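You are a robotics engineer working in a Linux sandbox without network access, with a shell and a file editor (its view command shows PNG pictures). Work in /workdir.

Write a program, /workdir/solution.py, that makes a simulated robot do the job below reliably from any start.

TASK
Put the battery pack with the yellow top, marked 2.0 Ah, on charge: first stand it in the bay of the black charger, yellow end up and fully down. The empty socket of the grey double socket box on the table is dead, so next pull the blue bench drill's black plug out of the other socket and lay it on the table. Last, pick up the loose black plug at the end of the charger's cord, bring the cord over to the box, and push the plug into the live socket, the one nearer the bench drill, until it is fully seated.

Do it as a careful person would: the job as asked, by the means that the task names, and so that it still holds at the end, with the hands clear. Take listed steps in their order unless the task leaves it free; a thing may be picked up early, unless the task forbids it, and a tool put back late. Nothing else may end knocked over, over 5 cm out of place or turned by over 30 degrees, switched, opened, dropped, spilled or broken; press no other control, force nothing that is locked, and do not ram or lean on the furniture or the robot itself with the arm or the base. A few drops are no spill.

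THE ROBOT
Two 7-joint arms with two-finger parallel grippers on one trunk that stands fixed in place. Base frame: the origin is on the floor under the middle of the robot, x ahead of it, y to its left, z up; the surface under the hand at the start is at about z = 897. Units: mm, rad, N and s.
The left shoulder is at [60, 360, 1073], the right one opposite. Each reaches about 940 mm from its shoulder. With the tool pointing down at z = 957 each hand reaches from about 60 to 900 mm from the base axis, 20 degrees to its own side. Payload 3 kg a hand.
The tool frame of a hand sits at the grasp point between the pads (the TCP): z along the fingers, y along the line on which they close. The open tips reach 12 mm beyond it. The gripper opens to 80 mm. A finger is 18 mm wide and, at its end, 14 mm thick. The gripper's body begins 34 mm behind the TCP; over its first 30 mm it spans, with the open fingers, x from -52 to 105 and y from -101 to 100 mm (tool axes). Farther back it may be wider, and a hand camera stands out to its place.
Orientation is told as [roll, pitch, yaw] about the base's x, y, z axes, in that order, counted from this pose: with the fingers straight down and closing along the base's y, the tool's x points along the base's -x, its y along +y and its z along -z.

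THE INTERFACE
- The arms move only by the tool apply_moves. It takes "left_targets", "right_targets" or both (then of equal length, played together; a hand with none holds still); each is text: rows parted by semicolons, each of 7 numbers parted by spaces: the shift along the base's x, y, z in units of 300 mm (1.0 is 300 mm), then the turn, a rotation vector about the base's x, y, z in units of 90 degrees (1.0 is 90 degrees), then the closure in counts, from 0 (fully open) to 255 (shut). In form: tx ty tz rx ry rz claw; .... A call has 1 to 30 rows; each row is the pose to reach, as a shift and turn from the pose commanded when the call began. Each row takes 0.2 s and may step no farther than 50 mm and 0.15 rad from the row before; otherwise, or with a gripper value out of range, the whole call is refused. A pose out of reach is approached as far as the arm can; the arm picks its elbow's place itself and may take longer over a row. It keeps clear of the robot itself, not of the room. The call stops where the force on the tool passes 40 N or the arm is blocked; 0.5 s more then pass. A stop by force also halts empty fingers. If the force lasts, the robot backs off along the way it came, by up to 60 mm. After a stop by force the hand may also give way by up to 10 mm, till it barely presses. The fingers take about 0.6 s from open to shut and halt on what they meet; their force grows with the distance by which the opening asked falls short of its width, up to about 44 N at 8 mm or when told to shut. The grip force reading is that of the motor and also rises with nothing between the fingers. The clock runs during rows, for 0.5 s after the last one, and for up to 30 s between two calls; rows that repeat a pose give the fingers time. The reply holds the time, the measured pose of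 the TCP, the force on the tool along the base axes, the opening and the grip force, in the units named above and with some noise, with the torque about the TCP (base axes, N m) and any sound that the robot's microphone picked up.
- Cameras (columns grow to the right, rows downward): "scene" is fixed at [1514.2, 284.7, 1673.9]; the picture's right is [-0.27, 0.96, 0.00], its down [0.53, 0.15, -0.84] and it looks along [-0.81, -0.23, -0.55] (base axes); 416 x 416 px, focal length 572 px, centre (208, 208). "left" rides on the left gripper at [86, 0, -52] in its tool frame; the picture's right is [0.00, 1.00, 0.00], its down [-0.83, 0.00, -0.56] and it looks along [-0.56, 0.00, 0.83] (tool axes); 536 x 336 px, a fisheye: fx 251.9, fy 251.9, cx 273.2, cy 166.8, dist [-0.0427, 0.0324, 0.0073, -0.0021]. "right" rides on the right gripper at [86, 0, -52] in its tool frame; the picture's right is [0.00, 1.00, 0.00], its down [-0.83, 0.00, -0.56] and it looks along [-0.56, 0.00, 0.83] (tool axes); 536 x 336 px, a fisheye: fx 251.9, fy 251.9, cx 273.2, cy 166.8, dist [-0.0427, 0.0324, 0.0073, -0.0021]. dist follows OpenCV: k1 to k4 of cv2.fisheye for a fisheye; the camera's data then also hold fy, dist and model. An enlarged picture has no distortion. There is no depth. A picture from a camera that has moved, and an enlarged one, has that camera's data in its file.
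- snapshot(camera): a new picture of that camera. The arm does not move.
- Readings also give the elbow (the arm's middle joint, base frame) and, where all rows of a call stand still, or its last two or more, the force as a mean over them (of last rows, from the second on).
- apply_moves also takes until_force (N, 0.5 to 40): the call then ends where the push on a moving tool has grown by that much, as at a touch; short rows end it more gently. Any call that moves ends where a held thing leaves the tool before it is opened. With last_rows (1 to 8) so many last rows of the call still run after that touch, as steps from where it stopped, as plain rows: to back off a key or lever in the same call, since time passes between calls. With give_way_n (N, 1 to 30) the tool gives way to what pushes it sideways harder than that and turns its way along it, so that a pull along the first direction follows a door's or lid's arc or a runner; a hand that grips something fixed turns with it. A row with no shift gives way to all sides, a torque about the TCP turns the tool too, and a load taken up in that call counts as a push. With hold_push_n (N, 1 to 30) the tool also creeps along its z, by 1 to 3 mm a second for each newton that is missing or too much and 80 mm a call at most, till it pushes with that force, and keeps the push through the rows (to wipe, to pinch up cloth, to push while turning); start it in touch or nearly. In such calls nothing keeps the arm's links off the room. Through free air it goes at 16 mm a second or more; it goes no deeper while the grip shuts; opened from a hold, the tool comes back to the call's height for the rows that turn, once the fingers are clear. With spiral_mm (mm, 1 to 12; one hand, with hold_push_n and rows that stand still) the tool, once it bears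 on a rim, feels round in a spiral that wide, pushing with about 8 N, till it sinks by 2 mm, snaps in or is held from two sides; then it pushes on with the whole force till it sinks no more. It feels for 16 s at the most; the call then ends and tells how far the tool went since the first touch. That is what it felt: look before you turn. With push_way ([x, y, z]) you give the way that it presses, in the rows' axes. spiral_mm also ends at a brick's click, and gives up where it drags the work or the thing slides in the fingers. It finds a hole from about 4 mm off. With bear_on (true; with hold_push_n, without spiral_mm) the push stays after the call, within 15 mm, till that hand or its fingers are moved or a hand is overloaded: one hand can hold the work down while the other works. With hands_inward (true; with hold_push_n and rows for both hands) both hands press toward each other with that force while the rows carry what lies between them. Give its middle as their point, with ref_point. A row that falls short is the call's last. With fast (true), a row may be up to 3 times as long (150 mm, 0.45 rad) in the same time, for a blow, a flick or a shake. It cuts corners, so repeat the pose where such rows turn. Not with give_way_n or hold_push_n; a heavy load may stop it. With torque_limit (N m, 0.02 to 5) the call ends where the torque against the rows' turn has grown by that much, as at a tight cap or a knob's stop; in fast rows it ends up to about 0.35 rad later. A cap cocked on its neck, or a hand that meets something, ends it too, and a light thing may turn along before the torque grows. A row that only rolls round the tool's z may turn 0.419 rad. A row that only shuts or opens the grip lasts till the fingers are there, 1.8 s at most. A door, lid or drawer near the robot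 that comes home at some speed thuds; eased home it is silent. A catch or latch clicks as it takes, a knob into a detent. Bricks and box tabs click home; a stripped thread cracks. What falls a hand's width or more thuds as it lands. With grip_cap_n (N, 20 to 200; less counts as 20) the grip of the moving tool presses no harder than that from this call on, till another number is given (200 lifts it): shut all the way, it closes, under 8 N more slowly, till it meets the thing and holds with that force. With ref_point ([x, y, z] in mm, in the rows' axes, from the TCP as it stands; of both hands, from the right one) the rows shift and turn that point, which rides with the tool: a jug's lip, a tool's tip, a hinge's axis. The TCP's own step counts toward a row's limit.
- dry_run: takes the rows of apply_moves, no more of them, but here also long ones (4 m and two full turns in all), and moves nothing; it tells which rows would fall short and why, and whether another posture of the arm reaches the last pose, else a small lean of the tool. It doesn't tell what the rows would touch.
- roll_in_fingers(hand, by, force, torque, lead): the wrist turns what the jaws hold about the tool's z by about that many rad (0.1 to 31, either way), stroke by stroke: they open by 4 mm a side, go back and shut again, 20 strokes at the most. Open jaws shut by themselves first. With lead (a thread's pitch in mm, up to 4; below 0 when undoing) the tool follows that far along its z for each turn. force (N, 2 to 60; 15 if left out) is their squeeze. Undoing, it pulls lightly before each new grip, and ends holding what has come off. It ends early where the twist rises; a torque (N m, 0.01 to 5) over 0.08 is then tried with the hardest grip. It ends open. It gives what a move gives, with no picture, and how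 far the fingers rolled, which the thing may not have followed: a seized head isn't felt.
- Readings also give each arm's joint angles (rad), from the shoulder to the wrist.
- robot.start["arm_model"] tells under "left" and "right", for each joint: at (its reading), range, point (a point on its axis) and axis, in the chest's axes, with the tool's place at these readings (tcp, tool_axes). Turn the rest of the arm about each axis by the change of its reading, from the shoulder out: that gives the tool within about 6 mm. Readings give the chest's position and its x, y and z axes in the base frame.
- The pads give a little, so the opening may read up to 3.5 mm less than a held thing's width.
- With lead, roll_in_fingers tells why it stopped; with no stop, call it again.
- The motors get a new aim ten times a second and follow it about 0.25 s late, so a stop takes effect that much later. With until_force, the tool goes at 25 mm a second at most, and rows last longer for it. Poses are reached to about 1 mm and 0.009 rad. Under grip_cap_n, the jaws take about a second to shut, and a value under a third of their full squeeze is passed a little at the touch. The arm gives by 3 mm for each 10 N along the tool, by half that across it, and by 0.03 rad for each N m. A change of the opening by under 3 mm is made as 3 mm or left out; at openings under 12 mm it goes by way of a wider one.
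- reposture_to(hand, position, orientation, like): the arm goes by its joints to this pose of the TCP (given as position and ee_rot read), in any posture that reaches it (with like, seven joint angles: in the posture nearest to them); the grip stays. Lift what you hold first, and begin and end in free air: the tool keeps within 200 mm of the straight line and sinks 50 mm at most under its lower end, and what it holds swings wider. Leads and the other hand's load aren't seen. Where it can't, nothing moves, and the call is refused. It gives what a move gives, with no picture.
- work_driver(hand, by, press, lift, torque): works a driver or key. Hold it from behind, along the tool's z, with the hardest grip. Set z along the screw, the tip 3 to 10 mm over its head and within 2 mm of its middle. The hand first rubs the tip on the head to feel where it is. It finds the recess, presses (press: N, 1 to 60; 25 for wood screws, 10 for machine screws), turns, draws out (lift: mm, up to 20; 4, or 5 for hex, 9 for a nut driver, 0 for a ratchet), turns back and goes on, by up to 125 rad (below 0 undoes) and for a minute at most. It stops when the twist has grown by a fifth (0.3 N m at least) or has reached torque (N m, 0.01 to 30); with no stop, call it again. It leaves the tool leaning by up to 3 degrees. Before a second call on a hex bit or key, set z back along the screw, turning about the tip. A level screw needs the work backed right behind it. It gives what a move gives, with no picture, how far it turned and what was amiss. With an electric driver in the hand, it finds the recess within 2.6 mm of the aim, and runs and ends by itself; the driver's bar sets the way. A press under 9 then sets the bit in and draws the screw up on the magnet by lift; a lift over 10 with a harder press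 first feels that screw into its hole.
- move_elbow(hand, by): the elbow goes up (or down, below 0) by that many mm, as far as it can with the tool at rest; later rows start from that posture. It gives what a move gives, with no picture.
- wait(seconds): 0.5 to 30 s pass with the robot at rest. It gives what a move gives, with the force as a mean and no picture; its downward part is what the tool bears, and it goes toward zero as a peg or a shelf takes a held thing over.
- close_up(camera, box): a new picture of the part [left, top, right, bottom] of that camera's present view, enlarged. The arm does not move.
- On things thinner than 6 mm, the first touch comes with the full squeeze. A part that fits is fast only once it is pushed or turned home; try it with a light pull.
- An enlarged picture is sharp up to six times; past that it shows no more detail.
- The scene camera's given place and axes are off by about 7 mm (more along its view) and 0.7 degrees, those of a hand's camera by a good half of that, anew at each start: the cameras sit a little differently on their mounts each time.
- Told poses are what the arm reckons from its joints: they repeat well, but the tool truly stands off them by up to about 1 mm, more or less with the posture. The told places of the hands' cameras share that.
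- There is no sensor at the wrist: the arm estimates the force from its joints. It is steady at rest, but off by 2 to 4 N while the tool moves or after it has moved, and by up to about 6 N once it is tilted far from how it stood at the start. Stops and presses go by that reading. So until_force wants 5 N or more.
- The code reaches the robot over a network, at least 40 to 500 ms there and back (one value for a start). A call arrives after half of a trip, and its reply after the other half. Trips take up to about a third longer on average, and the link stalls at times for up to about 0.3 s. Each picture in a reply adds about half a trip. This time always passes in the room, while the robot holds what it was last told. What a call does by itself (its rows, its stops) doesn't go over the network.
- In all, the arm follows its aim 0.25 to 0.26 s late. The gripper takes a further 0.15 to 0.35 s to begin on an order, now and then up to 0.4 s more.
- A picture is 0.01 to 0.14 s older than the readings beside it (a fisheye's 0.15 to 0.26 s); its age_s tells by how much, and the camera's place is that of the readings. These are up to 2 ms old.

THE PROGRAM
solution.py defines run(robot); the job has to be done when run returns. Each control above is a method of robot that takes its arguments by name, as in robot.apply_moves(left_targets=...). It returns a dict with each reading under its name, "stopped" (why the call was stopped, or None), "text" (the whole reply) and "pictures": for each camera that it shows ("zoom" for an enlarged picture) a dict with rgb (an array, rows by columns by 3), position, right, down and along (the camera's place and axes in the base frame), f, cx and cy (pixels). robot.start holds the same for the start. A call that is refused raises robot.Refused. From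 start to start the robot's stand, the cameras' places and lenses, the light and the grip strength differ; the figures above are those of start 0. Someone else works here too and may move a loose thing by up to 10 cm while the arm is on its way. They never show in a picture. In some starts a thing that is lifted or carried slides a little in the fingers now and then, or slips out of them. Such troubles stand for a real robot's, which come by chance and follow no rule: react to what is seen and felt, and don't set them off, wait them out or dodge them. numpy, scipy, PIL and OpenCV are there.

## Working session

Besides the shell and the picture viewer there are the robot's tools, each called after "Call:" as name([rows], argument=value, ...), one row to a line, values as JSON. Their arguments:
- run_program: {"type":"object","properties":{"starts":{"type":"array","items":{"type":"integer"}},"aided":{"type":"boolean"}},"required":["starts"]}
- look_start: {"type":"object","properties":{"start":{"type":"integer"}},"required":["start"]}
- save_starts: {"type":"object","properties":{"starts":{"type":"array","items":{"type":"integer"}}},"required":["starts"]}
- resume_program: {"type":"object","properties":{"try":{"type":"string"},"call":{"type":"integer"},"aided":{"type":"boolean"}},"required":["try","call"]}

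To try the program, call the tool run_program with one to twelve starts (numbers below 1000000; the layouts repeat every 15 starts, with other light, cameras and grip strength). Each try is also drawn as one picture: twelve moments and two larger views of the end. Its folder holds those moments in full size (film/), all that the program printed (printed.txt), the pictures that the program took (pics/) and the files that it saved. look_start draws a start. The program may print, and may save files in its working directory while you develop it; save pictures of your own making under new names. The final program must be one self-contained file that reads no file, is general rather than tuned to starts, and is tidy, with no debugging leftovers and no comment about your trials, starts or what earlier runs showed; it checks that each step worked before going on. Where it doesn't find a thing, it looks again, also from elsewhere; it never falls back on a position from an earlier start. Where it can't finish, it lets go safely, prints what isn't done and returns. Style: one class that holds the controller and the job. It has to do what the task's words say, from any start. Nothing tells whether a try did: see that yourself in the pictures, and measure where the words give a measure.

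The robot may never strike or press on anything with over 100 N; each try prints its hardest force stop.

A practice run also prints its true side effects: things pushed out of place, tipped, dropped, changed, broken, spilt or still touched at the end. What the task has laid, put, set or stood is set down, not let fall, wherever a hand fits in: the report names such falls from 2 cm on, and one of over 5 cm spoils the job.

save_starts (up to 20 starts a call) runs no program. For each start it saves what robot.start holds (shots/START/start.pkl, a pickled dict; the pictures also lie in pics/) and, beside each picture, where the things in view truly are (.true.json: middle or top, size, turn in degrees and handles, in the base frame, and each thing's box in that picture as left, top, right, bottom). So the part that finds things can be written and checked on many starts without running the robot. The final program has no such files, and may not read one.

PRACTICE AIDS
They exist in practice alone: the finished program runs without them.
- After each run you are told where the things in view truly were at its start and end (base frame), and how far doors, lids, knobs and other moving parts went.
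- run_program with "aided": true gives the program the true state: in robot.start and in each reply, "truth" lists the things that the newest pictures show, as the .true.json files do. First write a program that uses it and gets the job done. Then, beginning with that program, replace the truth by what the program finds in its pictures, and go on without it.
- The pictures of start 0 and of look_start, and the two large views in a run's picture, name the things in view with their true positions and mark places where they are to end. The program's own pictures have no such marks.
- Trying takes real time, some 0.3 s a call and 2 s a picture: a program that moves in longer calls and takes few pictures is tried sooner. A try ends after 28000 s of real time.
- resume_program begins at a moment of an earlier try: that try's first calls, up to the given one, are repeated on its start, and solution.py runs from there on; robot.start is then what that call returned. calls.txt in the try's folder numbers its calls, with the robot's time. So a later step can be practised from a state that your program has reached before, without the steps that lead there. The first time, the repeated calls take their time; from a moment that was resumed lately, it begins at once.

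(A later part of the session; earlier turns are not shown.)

```bash
cd /workdir; ls; wc main.py; cat main.py
```

```text
__pycache__
data
dev.py
ds.py
harvest.py
lg.py
logs.py
main.py
main_v1.py
mk.sh
mont.py
mounts.pkl
odd.py
pics
rec.py
replay.py
runs
shim.py
shots
simcal.py
solution.py
start0
t1.py
t10.py
t2.py
t3.py
t4.py
t5.py
t6.py
t7.py
t8.py
t9.py
tab.py
v1.py
view
vis.py
  954  5556 48727 main.py
"""Puts the battery pack on charge: pack into the bay, drill's plug out, charger's plug in.

Lengths are in mm and angles in rad. A pose is a 4 x 4 matrix in the base frame. The axes of a
hand are those of the base when its fingers point down and close along y; its camera is then on
the -x side. The axes of a thing have z up and its cord or its terminals on the -x side.
"""
from types import SimpleNamespace

import cv2
import numpy as np
from numpy.linalg import inv, norm
from scipy import ndimage
from scipy.optimize import least_squares
from scipy.spatial.transform import Rotation

HANDS = ('left', 'right')
SIDE = {'left': 1, 'right': -1}
TABLE = 897.0                           # nominal height; the socket's plate gives the real one
SAFE = {'left': 185, 'right': 135}      # height over the table at which an empty hand travels
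CARRY = 72                              # height over the table of a carried thing's lowest point
PLATE = 53.5                            # height of the sockets' plates over the table
SOCKET_PITCH = 120
PIN_PITCH = 19
PIN_TIPS = 32                           # from the middle of a plug's body to the tips of its pins
BAY_FLOOR = 21
TRIES = 7

# Places (x, y to the hand's own side) from which a hand looks over the table.
LOOKOUTS = {'left': ((480, 260), (400, 330), (560, 130), (380, 120)),
            'right': ((530, 160), (430, 100), (560, 20), (450, 280))}
# Camera stands round a point: bearing, distance back, height, and the hand's yaw and pitch.
CALIBRATION_STANDS = ((0, 280, 200, 0, -0.2), (0, 160, 160, -1.1, 0), (-0.5, 140, 130, -1, -0.5),
                      (0.5, 140, 130, 1, -0.5), (0, 150, 160, 1.1, 0))
INSPECTION_STANDS = ((-0.9, 140, 175, -0.9, 0), (0, 60, 195, 0, 0), (0.9, 140, 175, 0.9, 0))

# How far a pose may differ from a guess: shifts along, then turns about, the thing's own axes.
FREE = np.array([8, 8, 8, 0.3, 0.3, 0.3])
FLAT = np.array([10, 10, 0.3, 0.002, 0.002, 0.15])
SAME = np.array([2, 2, 0.3, 0.01, 0.01, 0.05])


class ChargingJob:
    """The controller of both arms, what it sees, and the three steps of the job."""

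    def __init__(self, robot):
        self.robot = robot
        self.readings = robot.start
        self.random = np.random.default_rng(0)
        self.table = TABLE
        self.claw = {hand: 0 for hand in HANDS}
        self.aim = {hand: self.tool(hand)[:3, 3] for hand in HANDS}
        self.mount = {hand: np.eye(4) for hand in HANDS}
        self.camera = {hand: inv(self.tool(hand)) @ self.told_pose(robot.start['pictures'][hand])
                       for hand in HANDS}
        self.wood = {hand: self.table_colour(hand) for hand in HANDS}
        self.overview = {}              # each hand's latest wide picture
        self.dead_socket = self.live_socket = self.seat = None

        self.battery = self.thing(
            'battery pack', 'left', blob=(16, 65, 75), trust=0.45, foot=46, grip_at=24, opening=80,
            widths=(56, 48), parts=[('yellow', self.block((47.8, 55.8, 33), (0, 0, 29.5), 6.2)),
                                    ('dark', self.block((45, 53, 62), (0, 0, -15), 3))])
        self.charger = self.thing(
            'charger', 'left', blob=(45, 115, 35), trust=0.55, foot=0,
            parts=[('dark', self.block((100, 120, 49.5), (0, 0, 25), 3.3)),
                   ('dark', self.block((39.4, 119, 17.5), (64.7, 0, 9), 2))])
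        self.drill_plug, self.charger_plug = (self.thing(
            name, 'right', blob=(14, 40, 35), trust=0.6, foot=PIN_TIPS, grip_at=3, opening=60,
            widths=(36,), parts=[('dark', self.block((39.4, 35.3, 25.5), (0, 0, 0), 6.3)),
                                 ('dark', self.sleeve(-36, -15, 1, 5.4))])
            for name in ("drill's plug", "charger's plug"))

    # ------------------------------------------------------------------ the job

    def run(self):
        steps = [('stand the battery pack in the charger', self.load_battery),
                 ("pull the drill's plug and lay it on the table", self.unplug_drill),
                 ("push the charger's plug into the live socket", self.plug_in_charger)]
        try:
            self.get_bearings()
            while steps:
                steps[0][1]()
                steps.pop(0)
            print('Done: the battery pack is on charge.')
        except (RuntimeError, self.robot.Refused) as trouble:
            print(f'Stopped: {trouble}. Not done: ' + '; '.join(name for name, _ in steps) + '.')
        for hand in HANDS:
            self.withdraw(hand)

    def get_bearings(self):
        """Finds the empty socket and calibrates both hand cameras on its holes."""
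        self.park('left')
        self.dead_socket = self.find_empty_socket()
        self.calibrate('left')
        self.park('left')
        self.calibrate('right')
        self.park('right')

    def load_battery(self):
        battery = self.battery
        for _ in range(TRIES):
            self.locate(self.charger)
            self.locate(battery)
            offset = inv(self.bay()) @ battery.pose
            if norm(offset[:2, 3]) < 8 and abs(offset[2, 3]) < 3 and offset[0, 0] > 0.95:
                self.park('left')
                return
            if self.pick(battery) and not self.lower_into_bay():
                self.set_down(battery, self.charger.pose @ (-160, 90, 0, 1))
        raise RuntimeError('the battery pack did not go down into the bay')

    def bay(self):
        """The battery's pose when it stands fully down in the charger."""
        return self.charger.pose @ self.pose((0, 0, BAY_FLOOR + self.battery.foot))

    def lower_into_bay(self):
        battery, charger = self.battery, self.charger
        for _ in range(2):
            if not self.bring(battery, self.bay()):
                return False
            view = self.look('left', charger.pose[:3, 3], charger.radius + 20)
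            view.hidden = [self.hull(view, self.place(battery.pose, battery.points))[0]]
            pose, support = self.fit(charger, [view], charger.pose, SAME)
            if support < charger.trust:
                return False
            charger.pose = pose
            if self.lower(battery, self.bay(), 10) < 5:
                self.release(battery)
                return True
            if not self.lift(battery):
                return False
        return False

    def unplug_drill(self):
        plug = self.drill_plug
        self.find_live_socket()
        aside = self.live_socket[:3, 3] - self.dead_socket[:3, 3]
        wish = self.seat[:3, 3] - 105 * self.seat[:3, 0] + 65 * aside / norm(aside)
        for _ in range(TRIES):
            if self.pick(plug):
                self.set_down(plug, wish)
            self.locate(plug)
            if self.lies_on_table(plug):
                self.measure_live_socket()
                return
        raise RuntimeError("the drill's plug is not on the table")

    def find_live_socket(self):
        """The drill's plug shows which socket is the live one, and how a seated plug stands."""
        plug = self.drill_plug
        sockets = [self.dead_socket @ self.pose((0, side * SOCKET_PITCH, 0)) for side in (-1, 1)]
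        for wide in self.overviews('right'):
            for socket in sorted(sockets, key=lambda socket: -self.sample(
                    wide, wide.dark, self.grid(socket[:3, 3] + (0, 0, 13), 16, 2)).mean()):
                plug.pose = self.raised(socket, 13)
                plug.pose, support = self.inspect(plug, plug.pose[:3, 3], wide.pose[:3, 3])
                offset = inv(socket) @ plug.pose
                if support > plug.trust and norm(offset[:3, 3] - (0, 0, 13)) < 5:
                    turn = 0 if offset[0, 0] > 0 else np.pi
                    self.live_socket = socket
                    self.seat = socket @ self.pose((0, 0, offset[2, 3]), (0, 0, turn))
                    return
        raise RuntimeError("the drill's plug was not found in the socket box")

    def lies_on_table(self, plug):
        points = self.place(plug.pose, plug.points)
        return plug.pose[2, 3] < self.table + 38 and np.median(self.ground(points)) == self.table

    def measure_live_socket(self):
        centre = self.live_socket[:3, 3]
        for stand in INSPECTION_STANDS:
            self.take_stand('right', centre, stand)
            holes = self.find_holes(self.look('right', centre, 45), centre, 25)
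            if holes is not None and norm(holes.mean(0) - centre) < 4:
                self.seat[:2, 3] = (holes.mean(0) + centre)[:2] / 2
                return
        raise RuntimeError('the holes of the live socket are not free')

    def plug_in_charger(self):
        plug = self.charger_plug
        for _ in range(TRIES):
            self.locate(plug, other=self.drill_plug)
            offset = inv(self.seat) @ plug.pose
            if norm(offset[:2, 3]) < 4 and offset[2, 3] < 16 and offset[2, 2] > 0.98:
                if offset[2, 3] < 1.8:
                    return
                self.press_home(plug)
            elif self.pick(plug) and not self.push_into_socket():
                self.set_down(plug, self.seat @ (-210, 70, 0, 1))
        raise RuntimeError("the charger's plug is not fully seated")

    def push_into_socket(self):
        plug = self.charger_plug
        for second_go in (False, True):
            if not self.bring(plug, self.seat):
                return False
            short = self.lower(plug, self.seat, 10)
            if short > 16.5 and second_go and self.grips(plug):
                self.send('right', [self.tool('right')] * 3, hold_push_n=12, spiral_mm=4,
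                          push_way=[0, 0, -1])
                short = (self.tool('right') @ plug.held)[2, 3] - self.seat[2, 3]
            if short <= 16.5:
                self.move('right', self.raised(self.tool('right'), -short - 25), 2.5,
                          until_force=36)
                self.release(plug)
                return True
            if not self.lift(plug):
                return False
        return False

    def press_home(self, plug):
        """Presses a plug that stands in its holes down with the tips of the shut fingers."""
        above = self.raised(self.seat, plug.pose[2, 3] - self.seat[2, 3] + 35)
        self.grip('right', 0)
        self.travel('right', above)
        self.move('right', self.raised(self.seat, 0), 2.5, until_force=36)
        self.move('right', above, 10)
        self.grip('right', 80)

    # ------------------------------------------------------------------ handling things

    def pick(self, thing):
        """Takes hold of a located thing and lifts it. False if it has to be located anew."""
        hand = thing.hand
        hold, width = self.choose_hold(thing)
        self.grip(hand, thing.opening)
        self.travel(hand, thing.pose @ hold @ self.pose((0, 0, 55)))
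        if not self.still_there(thing):
            return False
        if (self.move(hand, thing.pose @ hold, 6, until_force=10) and self.still_there(thing)):
            self.grip(hand, 0)
            thing.width, thing.held = width, inv(self.tool(hand)) @ thing.pose
            return self.lift(thing)
        self.release(thing)
        return False

    def choose_hold(self, thing):
        """The hand's pose on the thing, as square to it as room and reach allow, and its width."""
        options = []
        for quarter, penalty in ((0, 0), (2, 0.4), (1, 2), (3, 2))[:2 * len(thing.widths)]:
            for lean in np.radians(np.arange(-100, 101, 5)):
                hold = self.pose((0, 0, thing.grip_at), (0, lean, quarter * np.pi / 2))
                tool = thing.pose @ hold
                if tool[2, 2] > 0.68 and self.has_room(tool, thing.opening):
                    options.append((penalty + abs(lean), hold, thing.widths[quarter % 2]))
        for _, hold, width in sorted(options, key=lambda option: option[0]):
            tool = thing.pose @ hold
            if self.in_reach(thing.hand, tool @ self.pose((0, 0, 55)), tool):
                return hold, width
        raise RuntimeError(f'the {thing.name} lies where the hand cannot take it')

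    def still_there(self, thing):
        view = self.look(thing.hand, thing.pose[:3, 3], thing.radius + 10)
        pose, support = self.fit(thing, [view], thing.pose, SAME)
        if support < thing.trust or norm(pose[:3, 3] - thing.pose[:3, 3]) > 3:
            return False
        thing.pose = pose
        return True

    def grips(self, thing):
        """Whether the fingers still span the thing. If not, the hand opens and draws back."""
        if thing.held is None:
            return False
        thing.pose = self.tool(thing.hand) @ thing.held
        if abs(self.readings[thing.hand + '_opening'] - thing.width) < 5:
            return True
        self.release(thing)
        return False

    def lift(self, thing):
        """Lifts the held thing straight up to the carrying height."""
        if not self.grips(thing):
            return False
        rise = max(self.table + CARRY - self.lowest(thing, thing.pose), 5)
        self.move(thing.hand, self.raised(self.tool(thing.hand), rise), np.clip(rise / 9, 4, 15))
        return self.measure_hold(thing)

    def measure_hold(self, thing):
        """Sees how the thing sits between the fingers now. False if it has slipped out."""
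        if not self.grips(thing):
            return False
        view = self.look(thing.hand, thing.pose[:3, 3], thing.radius + 12)
        across = np.abs(thing.held[1, :3])
        slack = np.r_[8 - 7 * across, 0.02 + 0.3 * across]
        pose, support = self.fit(thing, [view], thing.pose, slack)
        if support < 0.8:
            seeds = np.repeat(thing.pose[None], 40, 0)
            found = self.recognise(thing, [view], seeds, slack)
            pose, support = max((pose, support), found, key=lambda result: result[1])
        if support > thing.trust:
            thing.held = inv(self.tool(thing.hand)) @ pose
        return self.grips(thing)

    def bring(self, thing, goal):
        """Carries the held thing till it hangs over its goal. False if it is lost or held amiss."""
        for _ in range(4):
            if not self.can_place(thing, goal):
                return False
            held = thing.held
            rise = self.table + CARRY - self.lowest(thing, goal)
            self.move(thing.hand, self.raised(goal @ inv(held), rise), 20)
            if not self.measure_hold(thing):
                return False
            if norm((thing.held - held) @ (0, 0, -thing.foot, 1)) < 4:
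                return True
        return False

    def can_place(self, thing, goal):
        tool = goal @ inv(thing.held)
        rise = self.table + CARRY - self.lowest(thing, goal)
< truncated lines 349-693 >
...    """For each pose, how well a part's outline holds its colour and runs along edges."""
        angles = np.arange(32) * np.pi / 16
        ways = np.c_[np.cos(angles), np.sin(angles)].astype(np.float32)
        pixels = self.project(view, self.place(poses, points)).astype(np.float32) - 0.5
        farthest = (ways[::2] @ pixels.transpose(0, 2, 1)).argmax(2)
        rim = np.repeat(np.take_along_axis(pixels, farthest[..., None], 1), 2, axis=1)
        rim = (rim + np.roll(rim, -1, axis=1)) / 2
        band = ways * np.float32(2 * self.scale(view, poses[0, :3, 3]))
        core, within, without = (
            cv2.remap(image, probes, None, cv2.INTER_LINEAR, borderMode=cv2.BORDER_REPLICATE)
            for probes in ((rim + pixels.mean(1, keepdims=True)) / 2, rim - band, rim + band))
        edge = np.tanh(4 * self.edge_strength(without - within, colour == 'yellow'))
        score = 3 * edge + 0.5 * (core[..., 2] + within[..., 2] - without[..., 2])
        return score.mean(1) * np.ptp(points, axis=0).min() ** 0.5

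    @staticmethod
    def edge_strength(rise, yellow):
        """How much a rise in brightness and warmth, going outward, looks like a part's edge."""
        brighter, warmer = rise[..., 0], rise[..., 1]
        return np.where(yellow, 0.5 * np.abs(brighter) + 0.7 * np.maximum(-warmer, 0),
                        np.maximum(brighter, 0) + 0.7 * np.maximum(warmer, 0))

    def fit(self, thing, views, start, slack):
        """Draws the thing's outline onto the edges in the views; gives its pose and support."""
        x, support = np.zeros(6), 0
        for reach in np.geomspace(max(5, thing.radius / 10), 1.2, 8):
            pose = start @ self.nudge(x)
            shifted = start @ self.nudge(x + 1e-4 * np.eye(6))
            slopes, gaps, strengths = [], [], []
            for view in views:
                points, normals, yellow = self.outline(thing, view, pose)
                if len(points) < 10:
                    continue
                scale = self.scale(view, pose[:3, 3])
                pixels = self.project(view, self.place(pose, points))
                gap, strength = self.find_edges(view, pixels, normals, yellow, max(5, reach * scale))
                moved = self.project(view, self.place(shifted, points)) - pixels
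                slopes.append((moved * normals).sum(2).T / 1e-4 / scale)
                gaps.append(gap / scale)
                strengths.append(strength)
            if len(gaps) < len(views):
                return pose, 0
            slope, gap, strength = map(np.concatenate, (slopes, gaps, strengths))
            step = np.zeros(6)
            for _ in range(5):
                weight = strength / (1 + (4 * (gap - slope @ step) / reach) ** 2)
                step = np.linalg.solve(slope.T * weight @ slope + np.diag(slack ** -2.0),
                                       slope.T @ (weight * gap) - x / slack ** 2)
            x += step
            support = np.mean(strength * (np.abs(gap - slope @ step) < 0.7))
        return start @ self.nudge(x), support

    def outline(self, thing, view, pose):
        """Points along the thing's visible outline, their normals, and which of them are yellow."""
        placed = [self.place(pose, points) for _, points in thing.parts]
        hulls = [self.hull(view, points) for points in placed]
        depths = [norm(points.mean(0) - view.pose[:3, 3]) for points in placed]
        found = []
        for k, ((colour, points), (corners, index)) in enumerate(zip(thing.parts, hulls)):
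            sides = np.roll(corners, -1, 0) - corners
            lengths = norm(sides, axis=1) + 1e-9
            ends = np.cumsum(lengths)
            stations = np.arange(1, min(ends[-1], 5000), 9.0)
            j = np.searchsorted(ends, stations)
            share = (1 - (ends[j] - stations) / lengths[j])[:, None]
            pixels = corners[j] + share * sides[j]
            shown = (pixels > 4).all(1) & (pixels < np.array(view.rgb.shape[1::-1]) - 4).all(1)
            covers = [hulls[m][0] for m, (other, _) in enumerate(thing.parts)
                      if m != k and (other == colour or depths[m] < depths[k])]
            for cover in covers + view.hidden:
                shown &= ~self.inside(cover, pixels, 4)
            on_part = points[index[j]] * (1 - share) + points[np.roll(index, -1)[j]] * share
            normals = sides[j, ::-1] * (1, -1) / lengths[j, None]
            found.append((on_part[shown], normals[shown], np.full(shown.sum(), colour == 'yellow')))
        return map(np.concatenate, zip(*found))

    def find_edges(self, view, pixels, normals, yellow, reach):
        """How far along each normal the thing's edge lies, in pixels, and how plain it is."""
        step = max(1, reach / 16)
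        offsets = np.arange(-20, 21) * step
        lines = pixels[:, None] + normals[:, None] * offsets[:, None] - 0.5
        tangents = (normals[:, ::-1] * (1, -1))[:, None]
        profile = sum(cv2.remap(view.colour, (lines + shift * tangents).astype(np.float32), None,
                                cv2.INTER_LINEAR, borderMode=cv2.BORDER_REPLICATE)
                      for shift in (-3, 0, 3)) / 3
        profile[..., 0] /= 2 * np.sqrt(profile[..., 0].mean(1, keepdims=True)) + 0.05
        blur = max(1, 2 / step)
        rise = 3.5 * blur * ndimage.gaussian_filter1d(profile, blur, 1, order=1)
        edge = self.edge_strength(rise, yellow[:, None])
        before, middle, after = edge[:, :-2], edge[:, 1:-1], edge[:, 2:]
        peaks = middle * (middle >= before) * (middle > after)
        best = np.arange(len(edge)), (peaks * np.exp(-(offsets[1:-1] / reach) ** 2)).argmax(1)
        bend = np.minimum(before[best] - 2 * middle[best] + after[best], -1e-6)
        between = np.clip((before[best] - after[best]) / (2 * bend), -0.5, 0.5)
        return offsets[1:-1][best[1]] + step * between, np.clip(peaks[best] / 0.15, 0, 1)

    # ------------------------------------------------------------------ moving

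    def tool(self, hand):
        return self.pose(self.readings[hand + '_position'], self.readings[hand + '_ee_rot'])

    def path(self, hand, start, goal, step, turn=0.12):
        """Poses from start to goal; the wrist goes the way round that its range allows."""
        ends = [Rotation.from_matrix(pose[:3, :3]).as_euler('xyz') for pose in (start, goal)]
        for angles in ends:
            low = -SIDE[hand] * 1.3 - np.pi
            angles[2] = (angles[2] - low) % (2 * np.pi) + low
        shift, swing = goal[:3, 3] - start[:3, 3], ends[1] - ends[0]
        count = int(np.ceil(max(norm(shift) / step, np.abs(swing).sum() / turn, 1)))
        return [self.pose(start[:3, 3] + share * shift, ends[0] + share * swing)
                for share in np.arange(1, count + 1) / count]

    def rows(self, hand, poses):
        rows = []
        for pose in poses:
            turn = Rotation.from_matrix(pose[:3, :3] @ self.tool(hand)[:3, :3].T).as_rotvec()
            numbers = (*(pose[:3, 3] - self.aim[hand]) / 300, *turn / (np.pi / 2))
            rows.append(' '.join(f'{number:.5f}' for number in numbers) + f' {self.claw[hand]}')
        return {hand + '_targets': ';'.join(rows)}

    def send(self, hand, poses, **options):
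        """Plays the poses and keeps track of the commanded position. False if it was stopped."""
        self.readings = self.robot.apply_moves(**self.rows(hand, poses), **options)
        reached = self.tool(hand)[:3, 3]
        miss = poses[-1][:3, 3] - reached
        free = self.readings['stopped'] is None
        self.aim[hand] = reached + 0.65 * miss if free and norm(miss) < 3 else reached
        return free

    def commanded(self, hand):
        pose = self.tool(hand)
        pose[:3, 3] = self.aim[hand]
        return pose

    def move(self, hand, goal, step=35, **options):
        """Goes straight to the goal. False if it was stopped on the way."""
        while True:
            poses = self.path(hand, self.commanded(hand), goal, step)
            if len(poses) <= 24:
                return self.send(hand, poses + [goal], **options)
            before = self.tool(hand)
            if not self.send(hand, poses[:20], **options):
                return False
            if np.abs(self.tool(hand) - before).max() < 0.5:
                return False

    def travel(self, hand, goal):
        """Brings the empty hand to the goal over everything that stands on the table."""
        safe = self.table + SAFE[hand]
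        here = self.commanded(hand)
        if here[2, 3] < safe - 5:
            self.move(hand, self.raised(here, safe - here[2, 3]), 20)
        if goal[2, 3] < safe - 5:
            self.move(hand, self.raised(goal, safe - goal[2, 3]))
            self.move(hand, goal, 8, until_force=15)
        else:
            self.move(hand, goal)

    def in_reach(self, hand, *goals):
        poses = [self.commanded(hand)]
        for goal in goals:
            poses += self.path(hand, poses[-1], goal, 150, 0.8)
        return 'fall short' not in self.robot.dry_run(**self.rows(hand, poses[1:]))['text']

    def take_stand(self, hand, point, stand, scale=1):
        """Puts the camera at a stand round the point, drawn toward the shoulder if out of reach."""
        bearing, back, height, yaw, pitch = stand
        heading = np.arctan2(point[1] - SIDE[hand] * 360, point[0] - 60)
        around = self.pose(point, (0, 0, heading + bearing))
        for nearer in range(0, 200, 25):
            eye = (around @ (-back * scale, 0, height * scale, 1))[:3]
            eye[:2] -= nearer * np.array([np.cos(heading), np.sin(heading)])
            tool = self.pose(eye, (0, pitch, heading + yaw)) @ self.pose(-self.camera[hand][:3, 3])
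            tool[2, 3] = max(tool[2, 3], self.table + SAFE[hand] - 4)
            if self.in_reach(hand, tool):
                break
        self.travel(hand, tool)

    def grip(self, hand, opening):
        claw = int(round(255 * (1 - opening / 80)))
        if claw != self.claw[hand]:
            self.claw[hand] = claw
            self.send(hand, [self.commanded(hand)] * 3)

    def park(self, hand):
        self.travel(hand, self.pose((450, SIDE[hand] * 360, self.table + 300)))

    # ------------------------------------------------------------------ geometry

    @staticmethod
    def thing(name, hand, parts, **traits):
        """A thing's convex parts and traits.

        blob: inner and outer radius of its patch in a top view, and the height at which to look;
        trust: the least support at which a fit counts; foot: from its origin down to the table;
        grip_at: the height of the grasp over its origin; widths: across its y, then its x.
        """
        points = np.concatenate([part for _, part in parts])
        return SimpleNamespace(name=name, hand=hand, parts=parts, points=points, pose=None,
                               held=None, radius=norm(points, axis=1).max(), **traits)

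    @staticmethod
    def block(size, centre, rounding):
        """Points on the corners of a rounded block."""
        octant = np.array([(i, j, 3 - i - j) for i in range(4) for j in range(4 - i)], float)
        octant /= norm(octant, axis=1, keepdims=True)
        signs = np.array([(x, y, z) for x in (-1, 1) for y in (-1, 1) for z in (-1, 1)])
        corner = np.array(size) / 2 - rounding + rounding * octant
        return (signs[:, None] * corner).reshape(-1, 3) + centre

    @staticmethod
    def sleeve(start, end, height, radius):
        """Points on the rims of a cylinder along x."""
        return np.array([(x, radius * np.cos(angle), height + radius * np.sin(angle))
                         for x in (start, end) for angle in np.arange(16) * np.pi / 8])

    @staticmethod
    def pose(position=(0, 0, 0), angles=(0, 0, 0)):
        pose = np.eye(4)
        pose[:3, :3] = Rotation.from_euler('xyz', angles).as_matrix()
        pose[:3, 3] = position
        return pose

    @staticmethod
    def nudge(steps):
        """Poses from shifts and rotation vectors, six numbers each."""
        poses = np.tile(np.eye(4), (*steps.shape[:-1], 1, 1))
        rotations = Rotation.from_rotvec(steps[..., 3:].reshape(-1, 3)).as_matrix()
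        poses[..., :3, :3] = rotations.reshape(*steps.shape[:-1], 3, 3)
        poses[..., :3, 3] = steps[..., :3]
        return poses

    @staticmethod
    def told_pose(picture):
        pose = np.eye(4)
        axes = np.array([picture['right'], picture['down'], picture['along']]).T
        pose[:3, :3] = Rotation.from_matrix(axes).as_matrix()
        pose[:3, 3] = picture['position']
        return pose

    @staticmethod
    def raised(pose, height):
        pose = pose.copy()
        pose[2, 3] += height
        return pose

    @staticmethod
    def place(pose, points):
        return points @ np.swapaxes(pose[..., :3, :3], -1, -2) + pose[..., None, :3, 3]

    @staticmethod
    def grid(centre, half, cell):
        steps = np.arange(-half, half + cell / 2, cell)
        x, y = np.meshgrid(steps, steps, indexing='ij')
        return np.dstack([x, y, 0 * x]) + centre

    @staticmethod
    def project(view, points):
        local = (points - view.pose[:3, 3]) @ view.pose[:3, :3]
        if view.dist is None:
            return view.focal * local[..., :2] / np.maximum(local[..., 2:], 1) + view.centre
        spread = norm(local[..., :2], axis=-1, keepdims=True) + 1e-9
        angle = np.arctan2(spread, local[..., 2:])
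        bent = angle * (1 + sum(k * angle ** (2 * n + 2) for n, k in enumerate(view.dist)))
        return view.focal * local[..., :2] * bent / spread + view.centre

    @staticmethod
    def scale(view, point):
        """Pixels per mm at the point."""
        return view.focal / max((point - view.pose[:3, 3]) @ view.pose[:3, 2], 20)

    def sample(self, view, image, points):
        pixels = (self.project(view, points) - 0.5).astype(np.float32)
        return cv2.remap(image, pixels, None, cv2.INTER_LINEAR, borderMode=cv2.BORDER_REPLICATE)

    def hull(self, view, points):
        pixels = self.project(view, points)
        index = cv2.convexHull(pixels.astype(np.float32), returnPoints=False)[:, 0]
        return pixels[index], index

    @staticmethod
    def inside(corners, pixels, margin=0):
        normals = (np.roll(corners, -1, 0) - corners)[:, ::-1] * (1, -1)
        normals /= norm(normals, axis=1, keepdims=True) + 1e-9
        return (pixels @ normals.T - (corners * normals).sum(1) < margin).all(-1)

    @staticmethod
    def disc_mean(cells, radius):
        """The mean of a top view's map over a disc of that radius round each cell."""
        disc = cv2.getStructuringElement(cv2.MORPH_ELLIPSE, (radius // 2 * 2 + 1,) * 2)
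        return cv2.filter2D(cells.astype(np.float32), -1, disc / disc.sum())

    @staticmethod
    def peaks(top, score, least):
        found = (score == ndimage.maximum_filter(score, 21)) & (score > least)
        return list(top.points[found][np.argsort(-score[found])])


def run(robot):
    ChargingJob(robot).run()
```

```bash
cd /workdir; cat shim.py mk.sh odd.py lg.py replay.py harvest.py ds.py t10.py; ls runs data
```

```text
"""Development only: records calls and traces the job."""
import pickle, traceback, numpy as np, cv2, copy
from scipy.spatial.transform import Rotation
NAMES={'battery pack':'battery pack','charger':'battery charger',"drill's plug":'drill plug',"charger's plug":'charger plug'}
class Rec:
    def __init__(s,robot):
        s._r=robot; s.start=robot.start; s.Refused=robot.Refused; s.log=[('start',{},robot.start)]; s.T={}; s.out=None
    def __getattr__(s,name):
        f=getattr(s._r,name)
        def g(**k):
            r=f(**k); s.log.append((name,k,r))
            for t in r.get('truth') or []:
                if not(t['name']=='battery pack' and t['centre'][0]>940): s.T[t['name']]=t
            if name=='apply_moves' and (r.get('stopped') or r.get('heard')):
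                h='left' if 'left_targets' in k else 'right'
                s.out(f"   . {h} {r[h+'_position']} op {r[h+'_opening']} {(r.get('stopped') or '').split(': ')[-1][:45]} | {r.get('heard')}")
            return r
        return g
    def save(s):
        L=[]
        for n,k,r in s.log:
            r=dict(r)
            if r.get('pictures'): r['pictures']={c:dict(p,rgb=cv2.imencode('.png',np.ascontiguousarray(p['rgb']))[1]) for c,p in r['pictures'].items()}
            L.append((n,k,r))
        pickle.dump(L,open('log.pkl','wb'))
def fmt(p): return f"{np.round(p[:3,3],1).tolist()} {np.round(Rotation.from_matrix(p[:3,:3]).as_euler('xyz',degrees=True)).astype(int).tolist()}"
def run(Job,robot,save=True,path='trace.txt',prepare=None):
    rec=Rec(robot); f=open(path,'w'); job=Job(rec); sup=[0]
    def out(t): f.write(f"{len(rec.log)-1:4d} {job.readings['time_s']:6.1f} {t}\n"); f.flush()
    rec.out=out
    def err(thing,pose):
        t=rec.T.get(NAMES[thing.name])
        if t is None: return ''
        c=(pose@{'battery pack':(0,0,0,1),'charger':(17.3,0,24.5,1)}.get(thing.name,(0,0,-9.5,1)))[:3]
        return f" ERR {np.round(c-t['centre'],1).tolist()} tilt {t['tilt']} yaw {t['yaw']}"
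    def wrap(name,say):
        if not hasattr(job,name): return
        m=getattr(job,name)
        def g(*a,**k):
            r=m(*a,**k); t=say(r,*a)
            if t: out(name+' '+t)
            return r
        setattr(job,name,g)
    def keep(r,*a): sup[0]=r[1]
    wrap('fit',keep); wrap('recognise',keep)
    wrap('inspect',lambda r,t,*a:f"{t.name} {r[1]:.2f} {fmt(r[0])}{err(t,r[0])}")
    wrap('still_there',lambda r,t,*a:f"{r} {sup[0]:.2f}{err(t,t.pose)}")
    wrap('measure_hold',lambda r,t:f"{r} {sup[0]:.2f} "+(fmt(t.held)+err(t,t.pose) if r else ''))
    wrap('choose_hold',lambda r,t:fmt(r[0])+f' w{r[1]}')
    wrap('choose_resting_pose',lambda r,*a:fmt(r))
    wrap('can_place',lambda r,*a:None if r else 'False')
    wrap('lower',lambda r,*a:f'{r:.1f}')
    for n in('pick','lower_into_bay','push_into_socket','press_home','set_down','release'): wrap(n,lambda r,*a:str(r))
    wrap('find_empty_socket',lambda r:fmt(r))
    wrap('calibrate',lambda r,h:f"{h} {fmt(job.dead_socket)} mount {np.round(job.mount[h][:3,3],1).tolist()}")
    wrap('measure_live_socket',lambda r:fmt(job.seat))
    try:
        if prepare: prepare(job)
        job.run()
    except Exception: out(traceback.format_exc()); print(traceback.format_exc()[-600:])
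    finally:
        out('end')
        if save: rec.save()
    return job
#!/bin/bash
cd /workdir; cp main.py solution.py
cat >> solution.py <<'F'


def run(robot):
    import sys; sys.path.insert(0, '/workdir')
    import shim
    shim.run(ChargingJob, robot)
F
import sys,re,glob,ast
for d in sorted(glob.glob(f'/workdir/runs/{sys.argv[1]}*'),key=lambda s:int(s.split('start')[-1])):
    L=open(d+'/trace.txt').read().splitlines(); print('==',d.split('/')[-1],L[-1].strip())
    for l in L:
        w=l.split(); odd=False
        if len(w)<3 or not w[0].isdigit(): print(l); continue
        if 'False' in l or 'press_home' in l or 'left the tool' in l or 'thud' in l or ('.'==w[2] and 'changed by' not in l and 'pop' not in l): odd=True
        m=re.search(r'ERR (\[.*?\])',l)
        if m and max(map(abs,ast.literal_eval(m[1])))>2.2: odd=True
        m=re.search(r' ([01]\.\d\d) ',l)
        if m and float(m[1])<.62: odd=True
        if w[2]=='measure_hold' and w[3]=='True':
            p,a=[ast.literal_eval(x) for x in re.findall(r'\[.*?\]',l)[:2]]
            if abs(p[0])>2.5 or min(abs(p[2]+24),abs(p[2]+3))>2.5 or max(map(abs,a))>4: odd=True
        if w[2]=='choose_hold' and '[0, 0, 0]' not in l: odd=True
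        if w[2]=='lower' and not -2<float(w[3])<12: odd=True
        if odd: print(l[:150])
import pickle,cv2,sys,numpy as np
from logs import sheet
def load(run):
    L=pickle.load(open(f'/workdir/runs/{run}/log.pkl','rb'))
    for n,k,r in L:
        for p in (r.get('pictures') or {}).values(): p['rgb']=cv2.imdecode(p['rgb'],-1)
    return L
if __name__=='__main__':
    L=load(sys.argv[1]); a,b=int(sys.argv[2]),int(sys.argv[3]); S=[(i,list(r['pictures'].values())[0]['rgb']) for i,(n,k,r) in enumerate(L) if a<=i<=b and n in('snapshot','close_up')]
    cols=int(sys.argv[4]) if len(sys.argv)>4 else 6
    sheet([s[1] for s in S],'/workdir/view/a.png',cols,int(sys.argv[5]) if len(sys.argv)>5 else 230,[s[0] for s in S])
import sys,pickle,numpy as np,lg,importlib
class Refused(Exception): pass
class End(BaseException): pass
class Replay:
    Refused=Refused
    def __init__(s,L): s.L=L; s.start=L[0][2]; s.i=0
    def __getattr__(s,name):
        def g(**k):
            s.i+=1
            if s.i>=len(s.L) or s.L[s.i][0]!=name: raise End(f'diverged at {s.i} {name}')
            return s.L[s.i][2]
        return g
"""harvest.py module runs...: replays and stores the views of each perception call"""
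import sys,pickle,importlib,copy,os,numpy as np,lg,shim
from replay import *
mod=importlib.import_module(sys.argv[1]); os.makedirs('data',exist_ok=True)
for run in sys.argv[2:]:
    L=lg.load(run); rp=Replay(L); S=[]; seen=[]
    def prepare(job):
        look=job.look
        def l2(*a,**k):
            v=look(*a,**k); seen.append(rp.i); return v
        job.look=l2
        for name in('inspect','measure_hold','still_there'):
            def mk(name,m):
                def g(thing,*a):
                    n=len(seen); before=copy.deepcopy((thing.pose,thing.held)); r=m(thing,*a)
                    if len(seen)>n:
                        S.append(dict(kind=name,name=thing.name,calls=seen[n:],before=before,args=a,after=copy.deepcopy((thing.pose,thing.held)),result=r,tool=job.tool(thing.hand),readings={k:v for k,v in job.readings.items() if k!='pictures'},mount=dict(job.mount),table=job.table,truth=job.robot.T.get(shim.NAMES[thing.name])))
                    return r
                return g
            setattr(job,name,mk(name,getattr(job,name)))
    try: shim.run(mod.ChargingJob,rp,save=False,path='/tmp/trace.txt',prepare=prepare)
    except End as e: print(e)
    pickle.dump(S,open(f'data/{run}.pkl','wb')); print(run,len(S),rp.i,len(L))
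import glob,pickle,lg,numpy as np
np.set_printoptions(precision=2,suppress=True,linewidth=170)
class R:
    def __init__(s,st): s.start=st
def samples(Job,pred,pat='*'):
    for f in sorted(glob.glob(f'/workdir/data/{pat}.pkl')):
        run=f.split('/')[-1][:-4]; S=[s for s in pickle.load(open(f,'rb')) if pred(s)]
        if not S: continue
        L=lg.load(run)
        for s in S:
            j=Job(R(L[0][2])); j.mount=s['mount']; j.table=s['table']; j.readings=s['readings']
            thing={t.name:t for t in(j.battery,j.charger,j.drill_plug,j.charger_plug)}[s['name']]; vs=[]
            for i in s['calls']:
                v=j.view(thing.hand,L[i][2]['pictures']['zoom']); j.classify(v,1.5); vs.append(v)
            yield run,s,j,thing,vs
from ds import *; from main import *
D=list(samples(ChargingJob,lambda s:s['kind']=='measure_hold' and 'plug' in s['name']))
print(len(D))
for dims in [(39.4,35.3,25.5,6.3,36,5.4),(40,36,26,6.3,36,5.5),(40,35.6,26,6.3,36,5.5),(40,36,26,7,36,5.5),(40,36,26,6,36,5.5),(39.7,35.6,25.7,6.3,36,5.5),(39.7,35.6,25.7,6.3,35,5.5),(39.7,35.6,25.7,6.3,37,5.5),(39.7,35.6,25.7,6.3,36,5.7)]:
    E=[]
    for run,s,j,th,vs in D:
        th.parts=[('dark',j.block(dims[:3],(0,0,0),dims[3])),('dark',j.sleeve(-dims[4],-15,1,dims[5]))]
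        pose,sup=j.fit(th,vs,s['tool']@j.pose((0,0,-3)),np.array([8,.7,8,.005,.3,.005]))
        h=inv(s['tool'])@pose; e=s['tool'][:3,:3].T@((pose@(0,0,-9.5,1))[:3]-s['truth']['centre'])
        E.append([*e,*Rotation.from_matrix(h[:3,:3]).as_euler('xyz',degrees=True),sup,(h@(0,0,-32,1))[0]])
    E=np.array(E); print(dims,E.mean(0),E.std(0))
data:
009_start0.pkl
010_start1.pkl
010_start2.pkl
010_start3.pkl
010_start4.pkl
010_start5.pkl
010_start6.pkl

runs:
002_start0
003_start0
004_start0
005_start0
006_start1
006_start10
006_start11
006_start12
006_start2
006_start3
006_start4
006_start5
006_start6
006_start7
006_start8
006_start9
007_start0
007_start2
007_start7
008_start0
008_start2
008_start4
009_start0
009_start1
010_start1
010_start2
010_start3
010_start4
010_start5
010_start6
```

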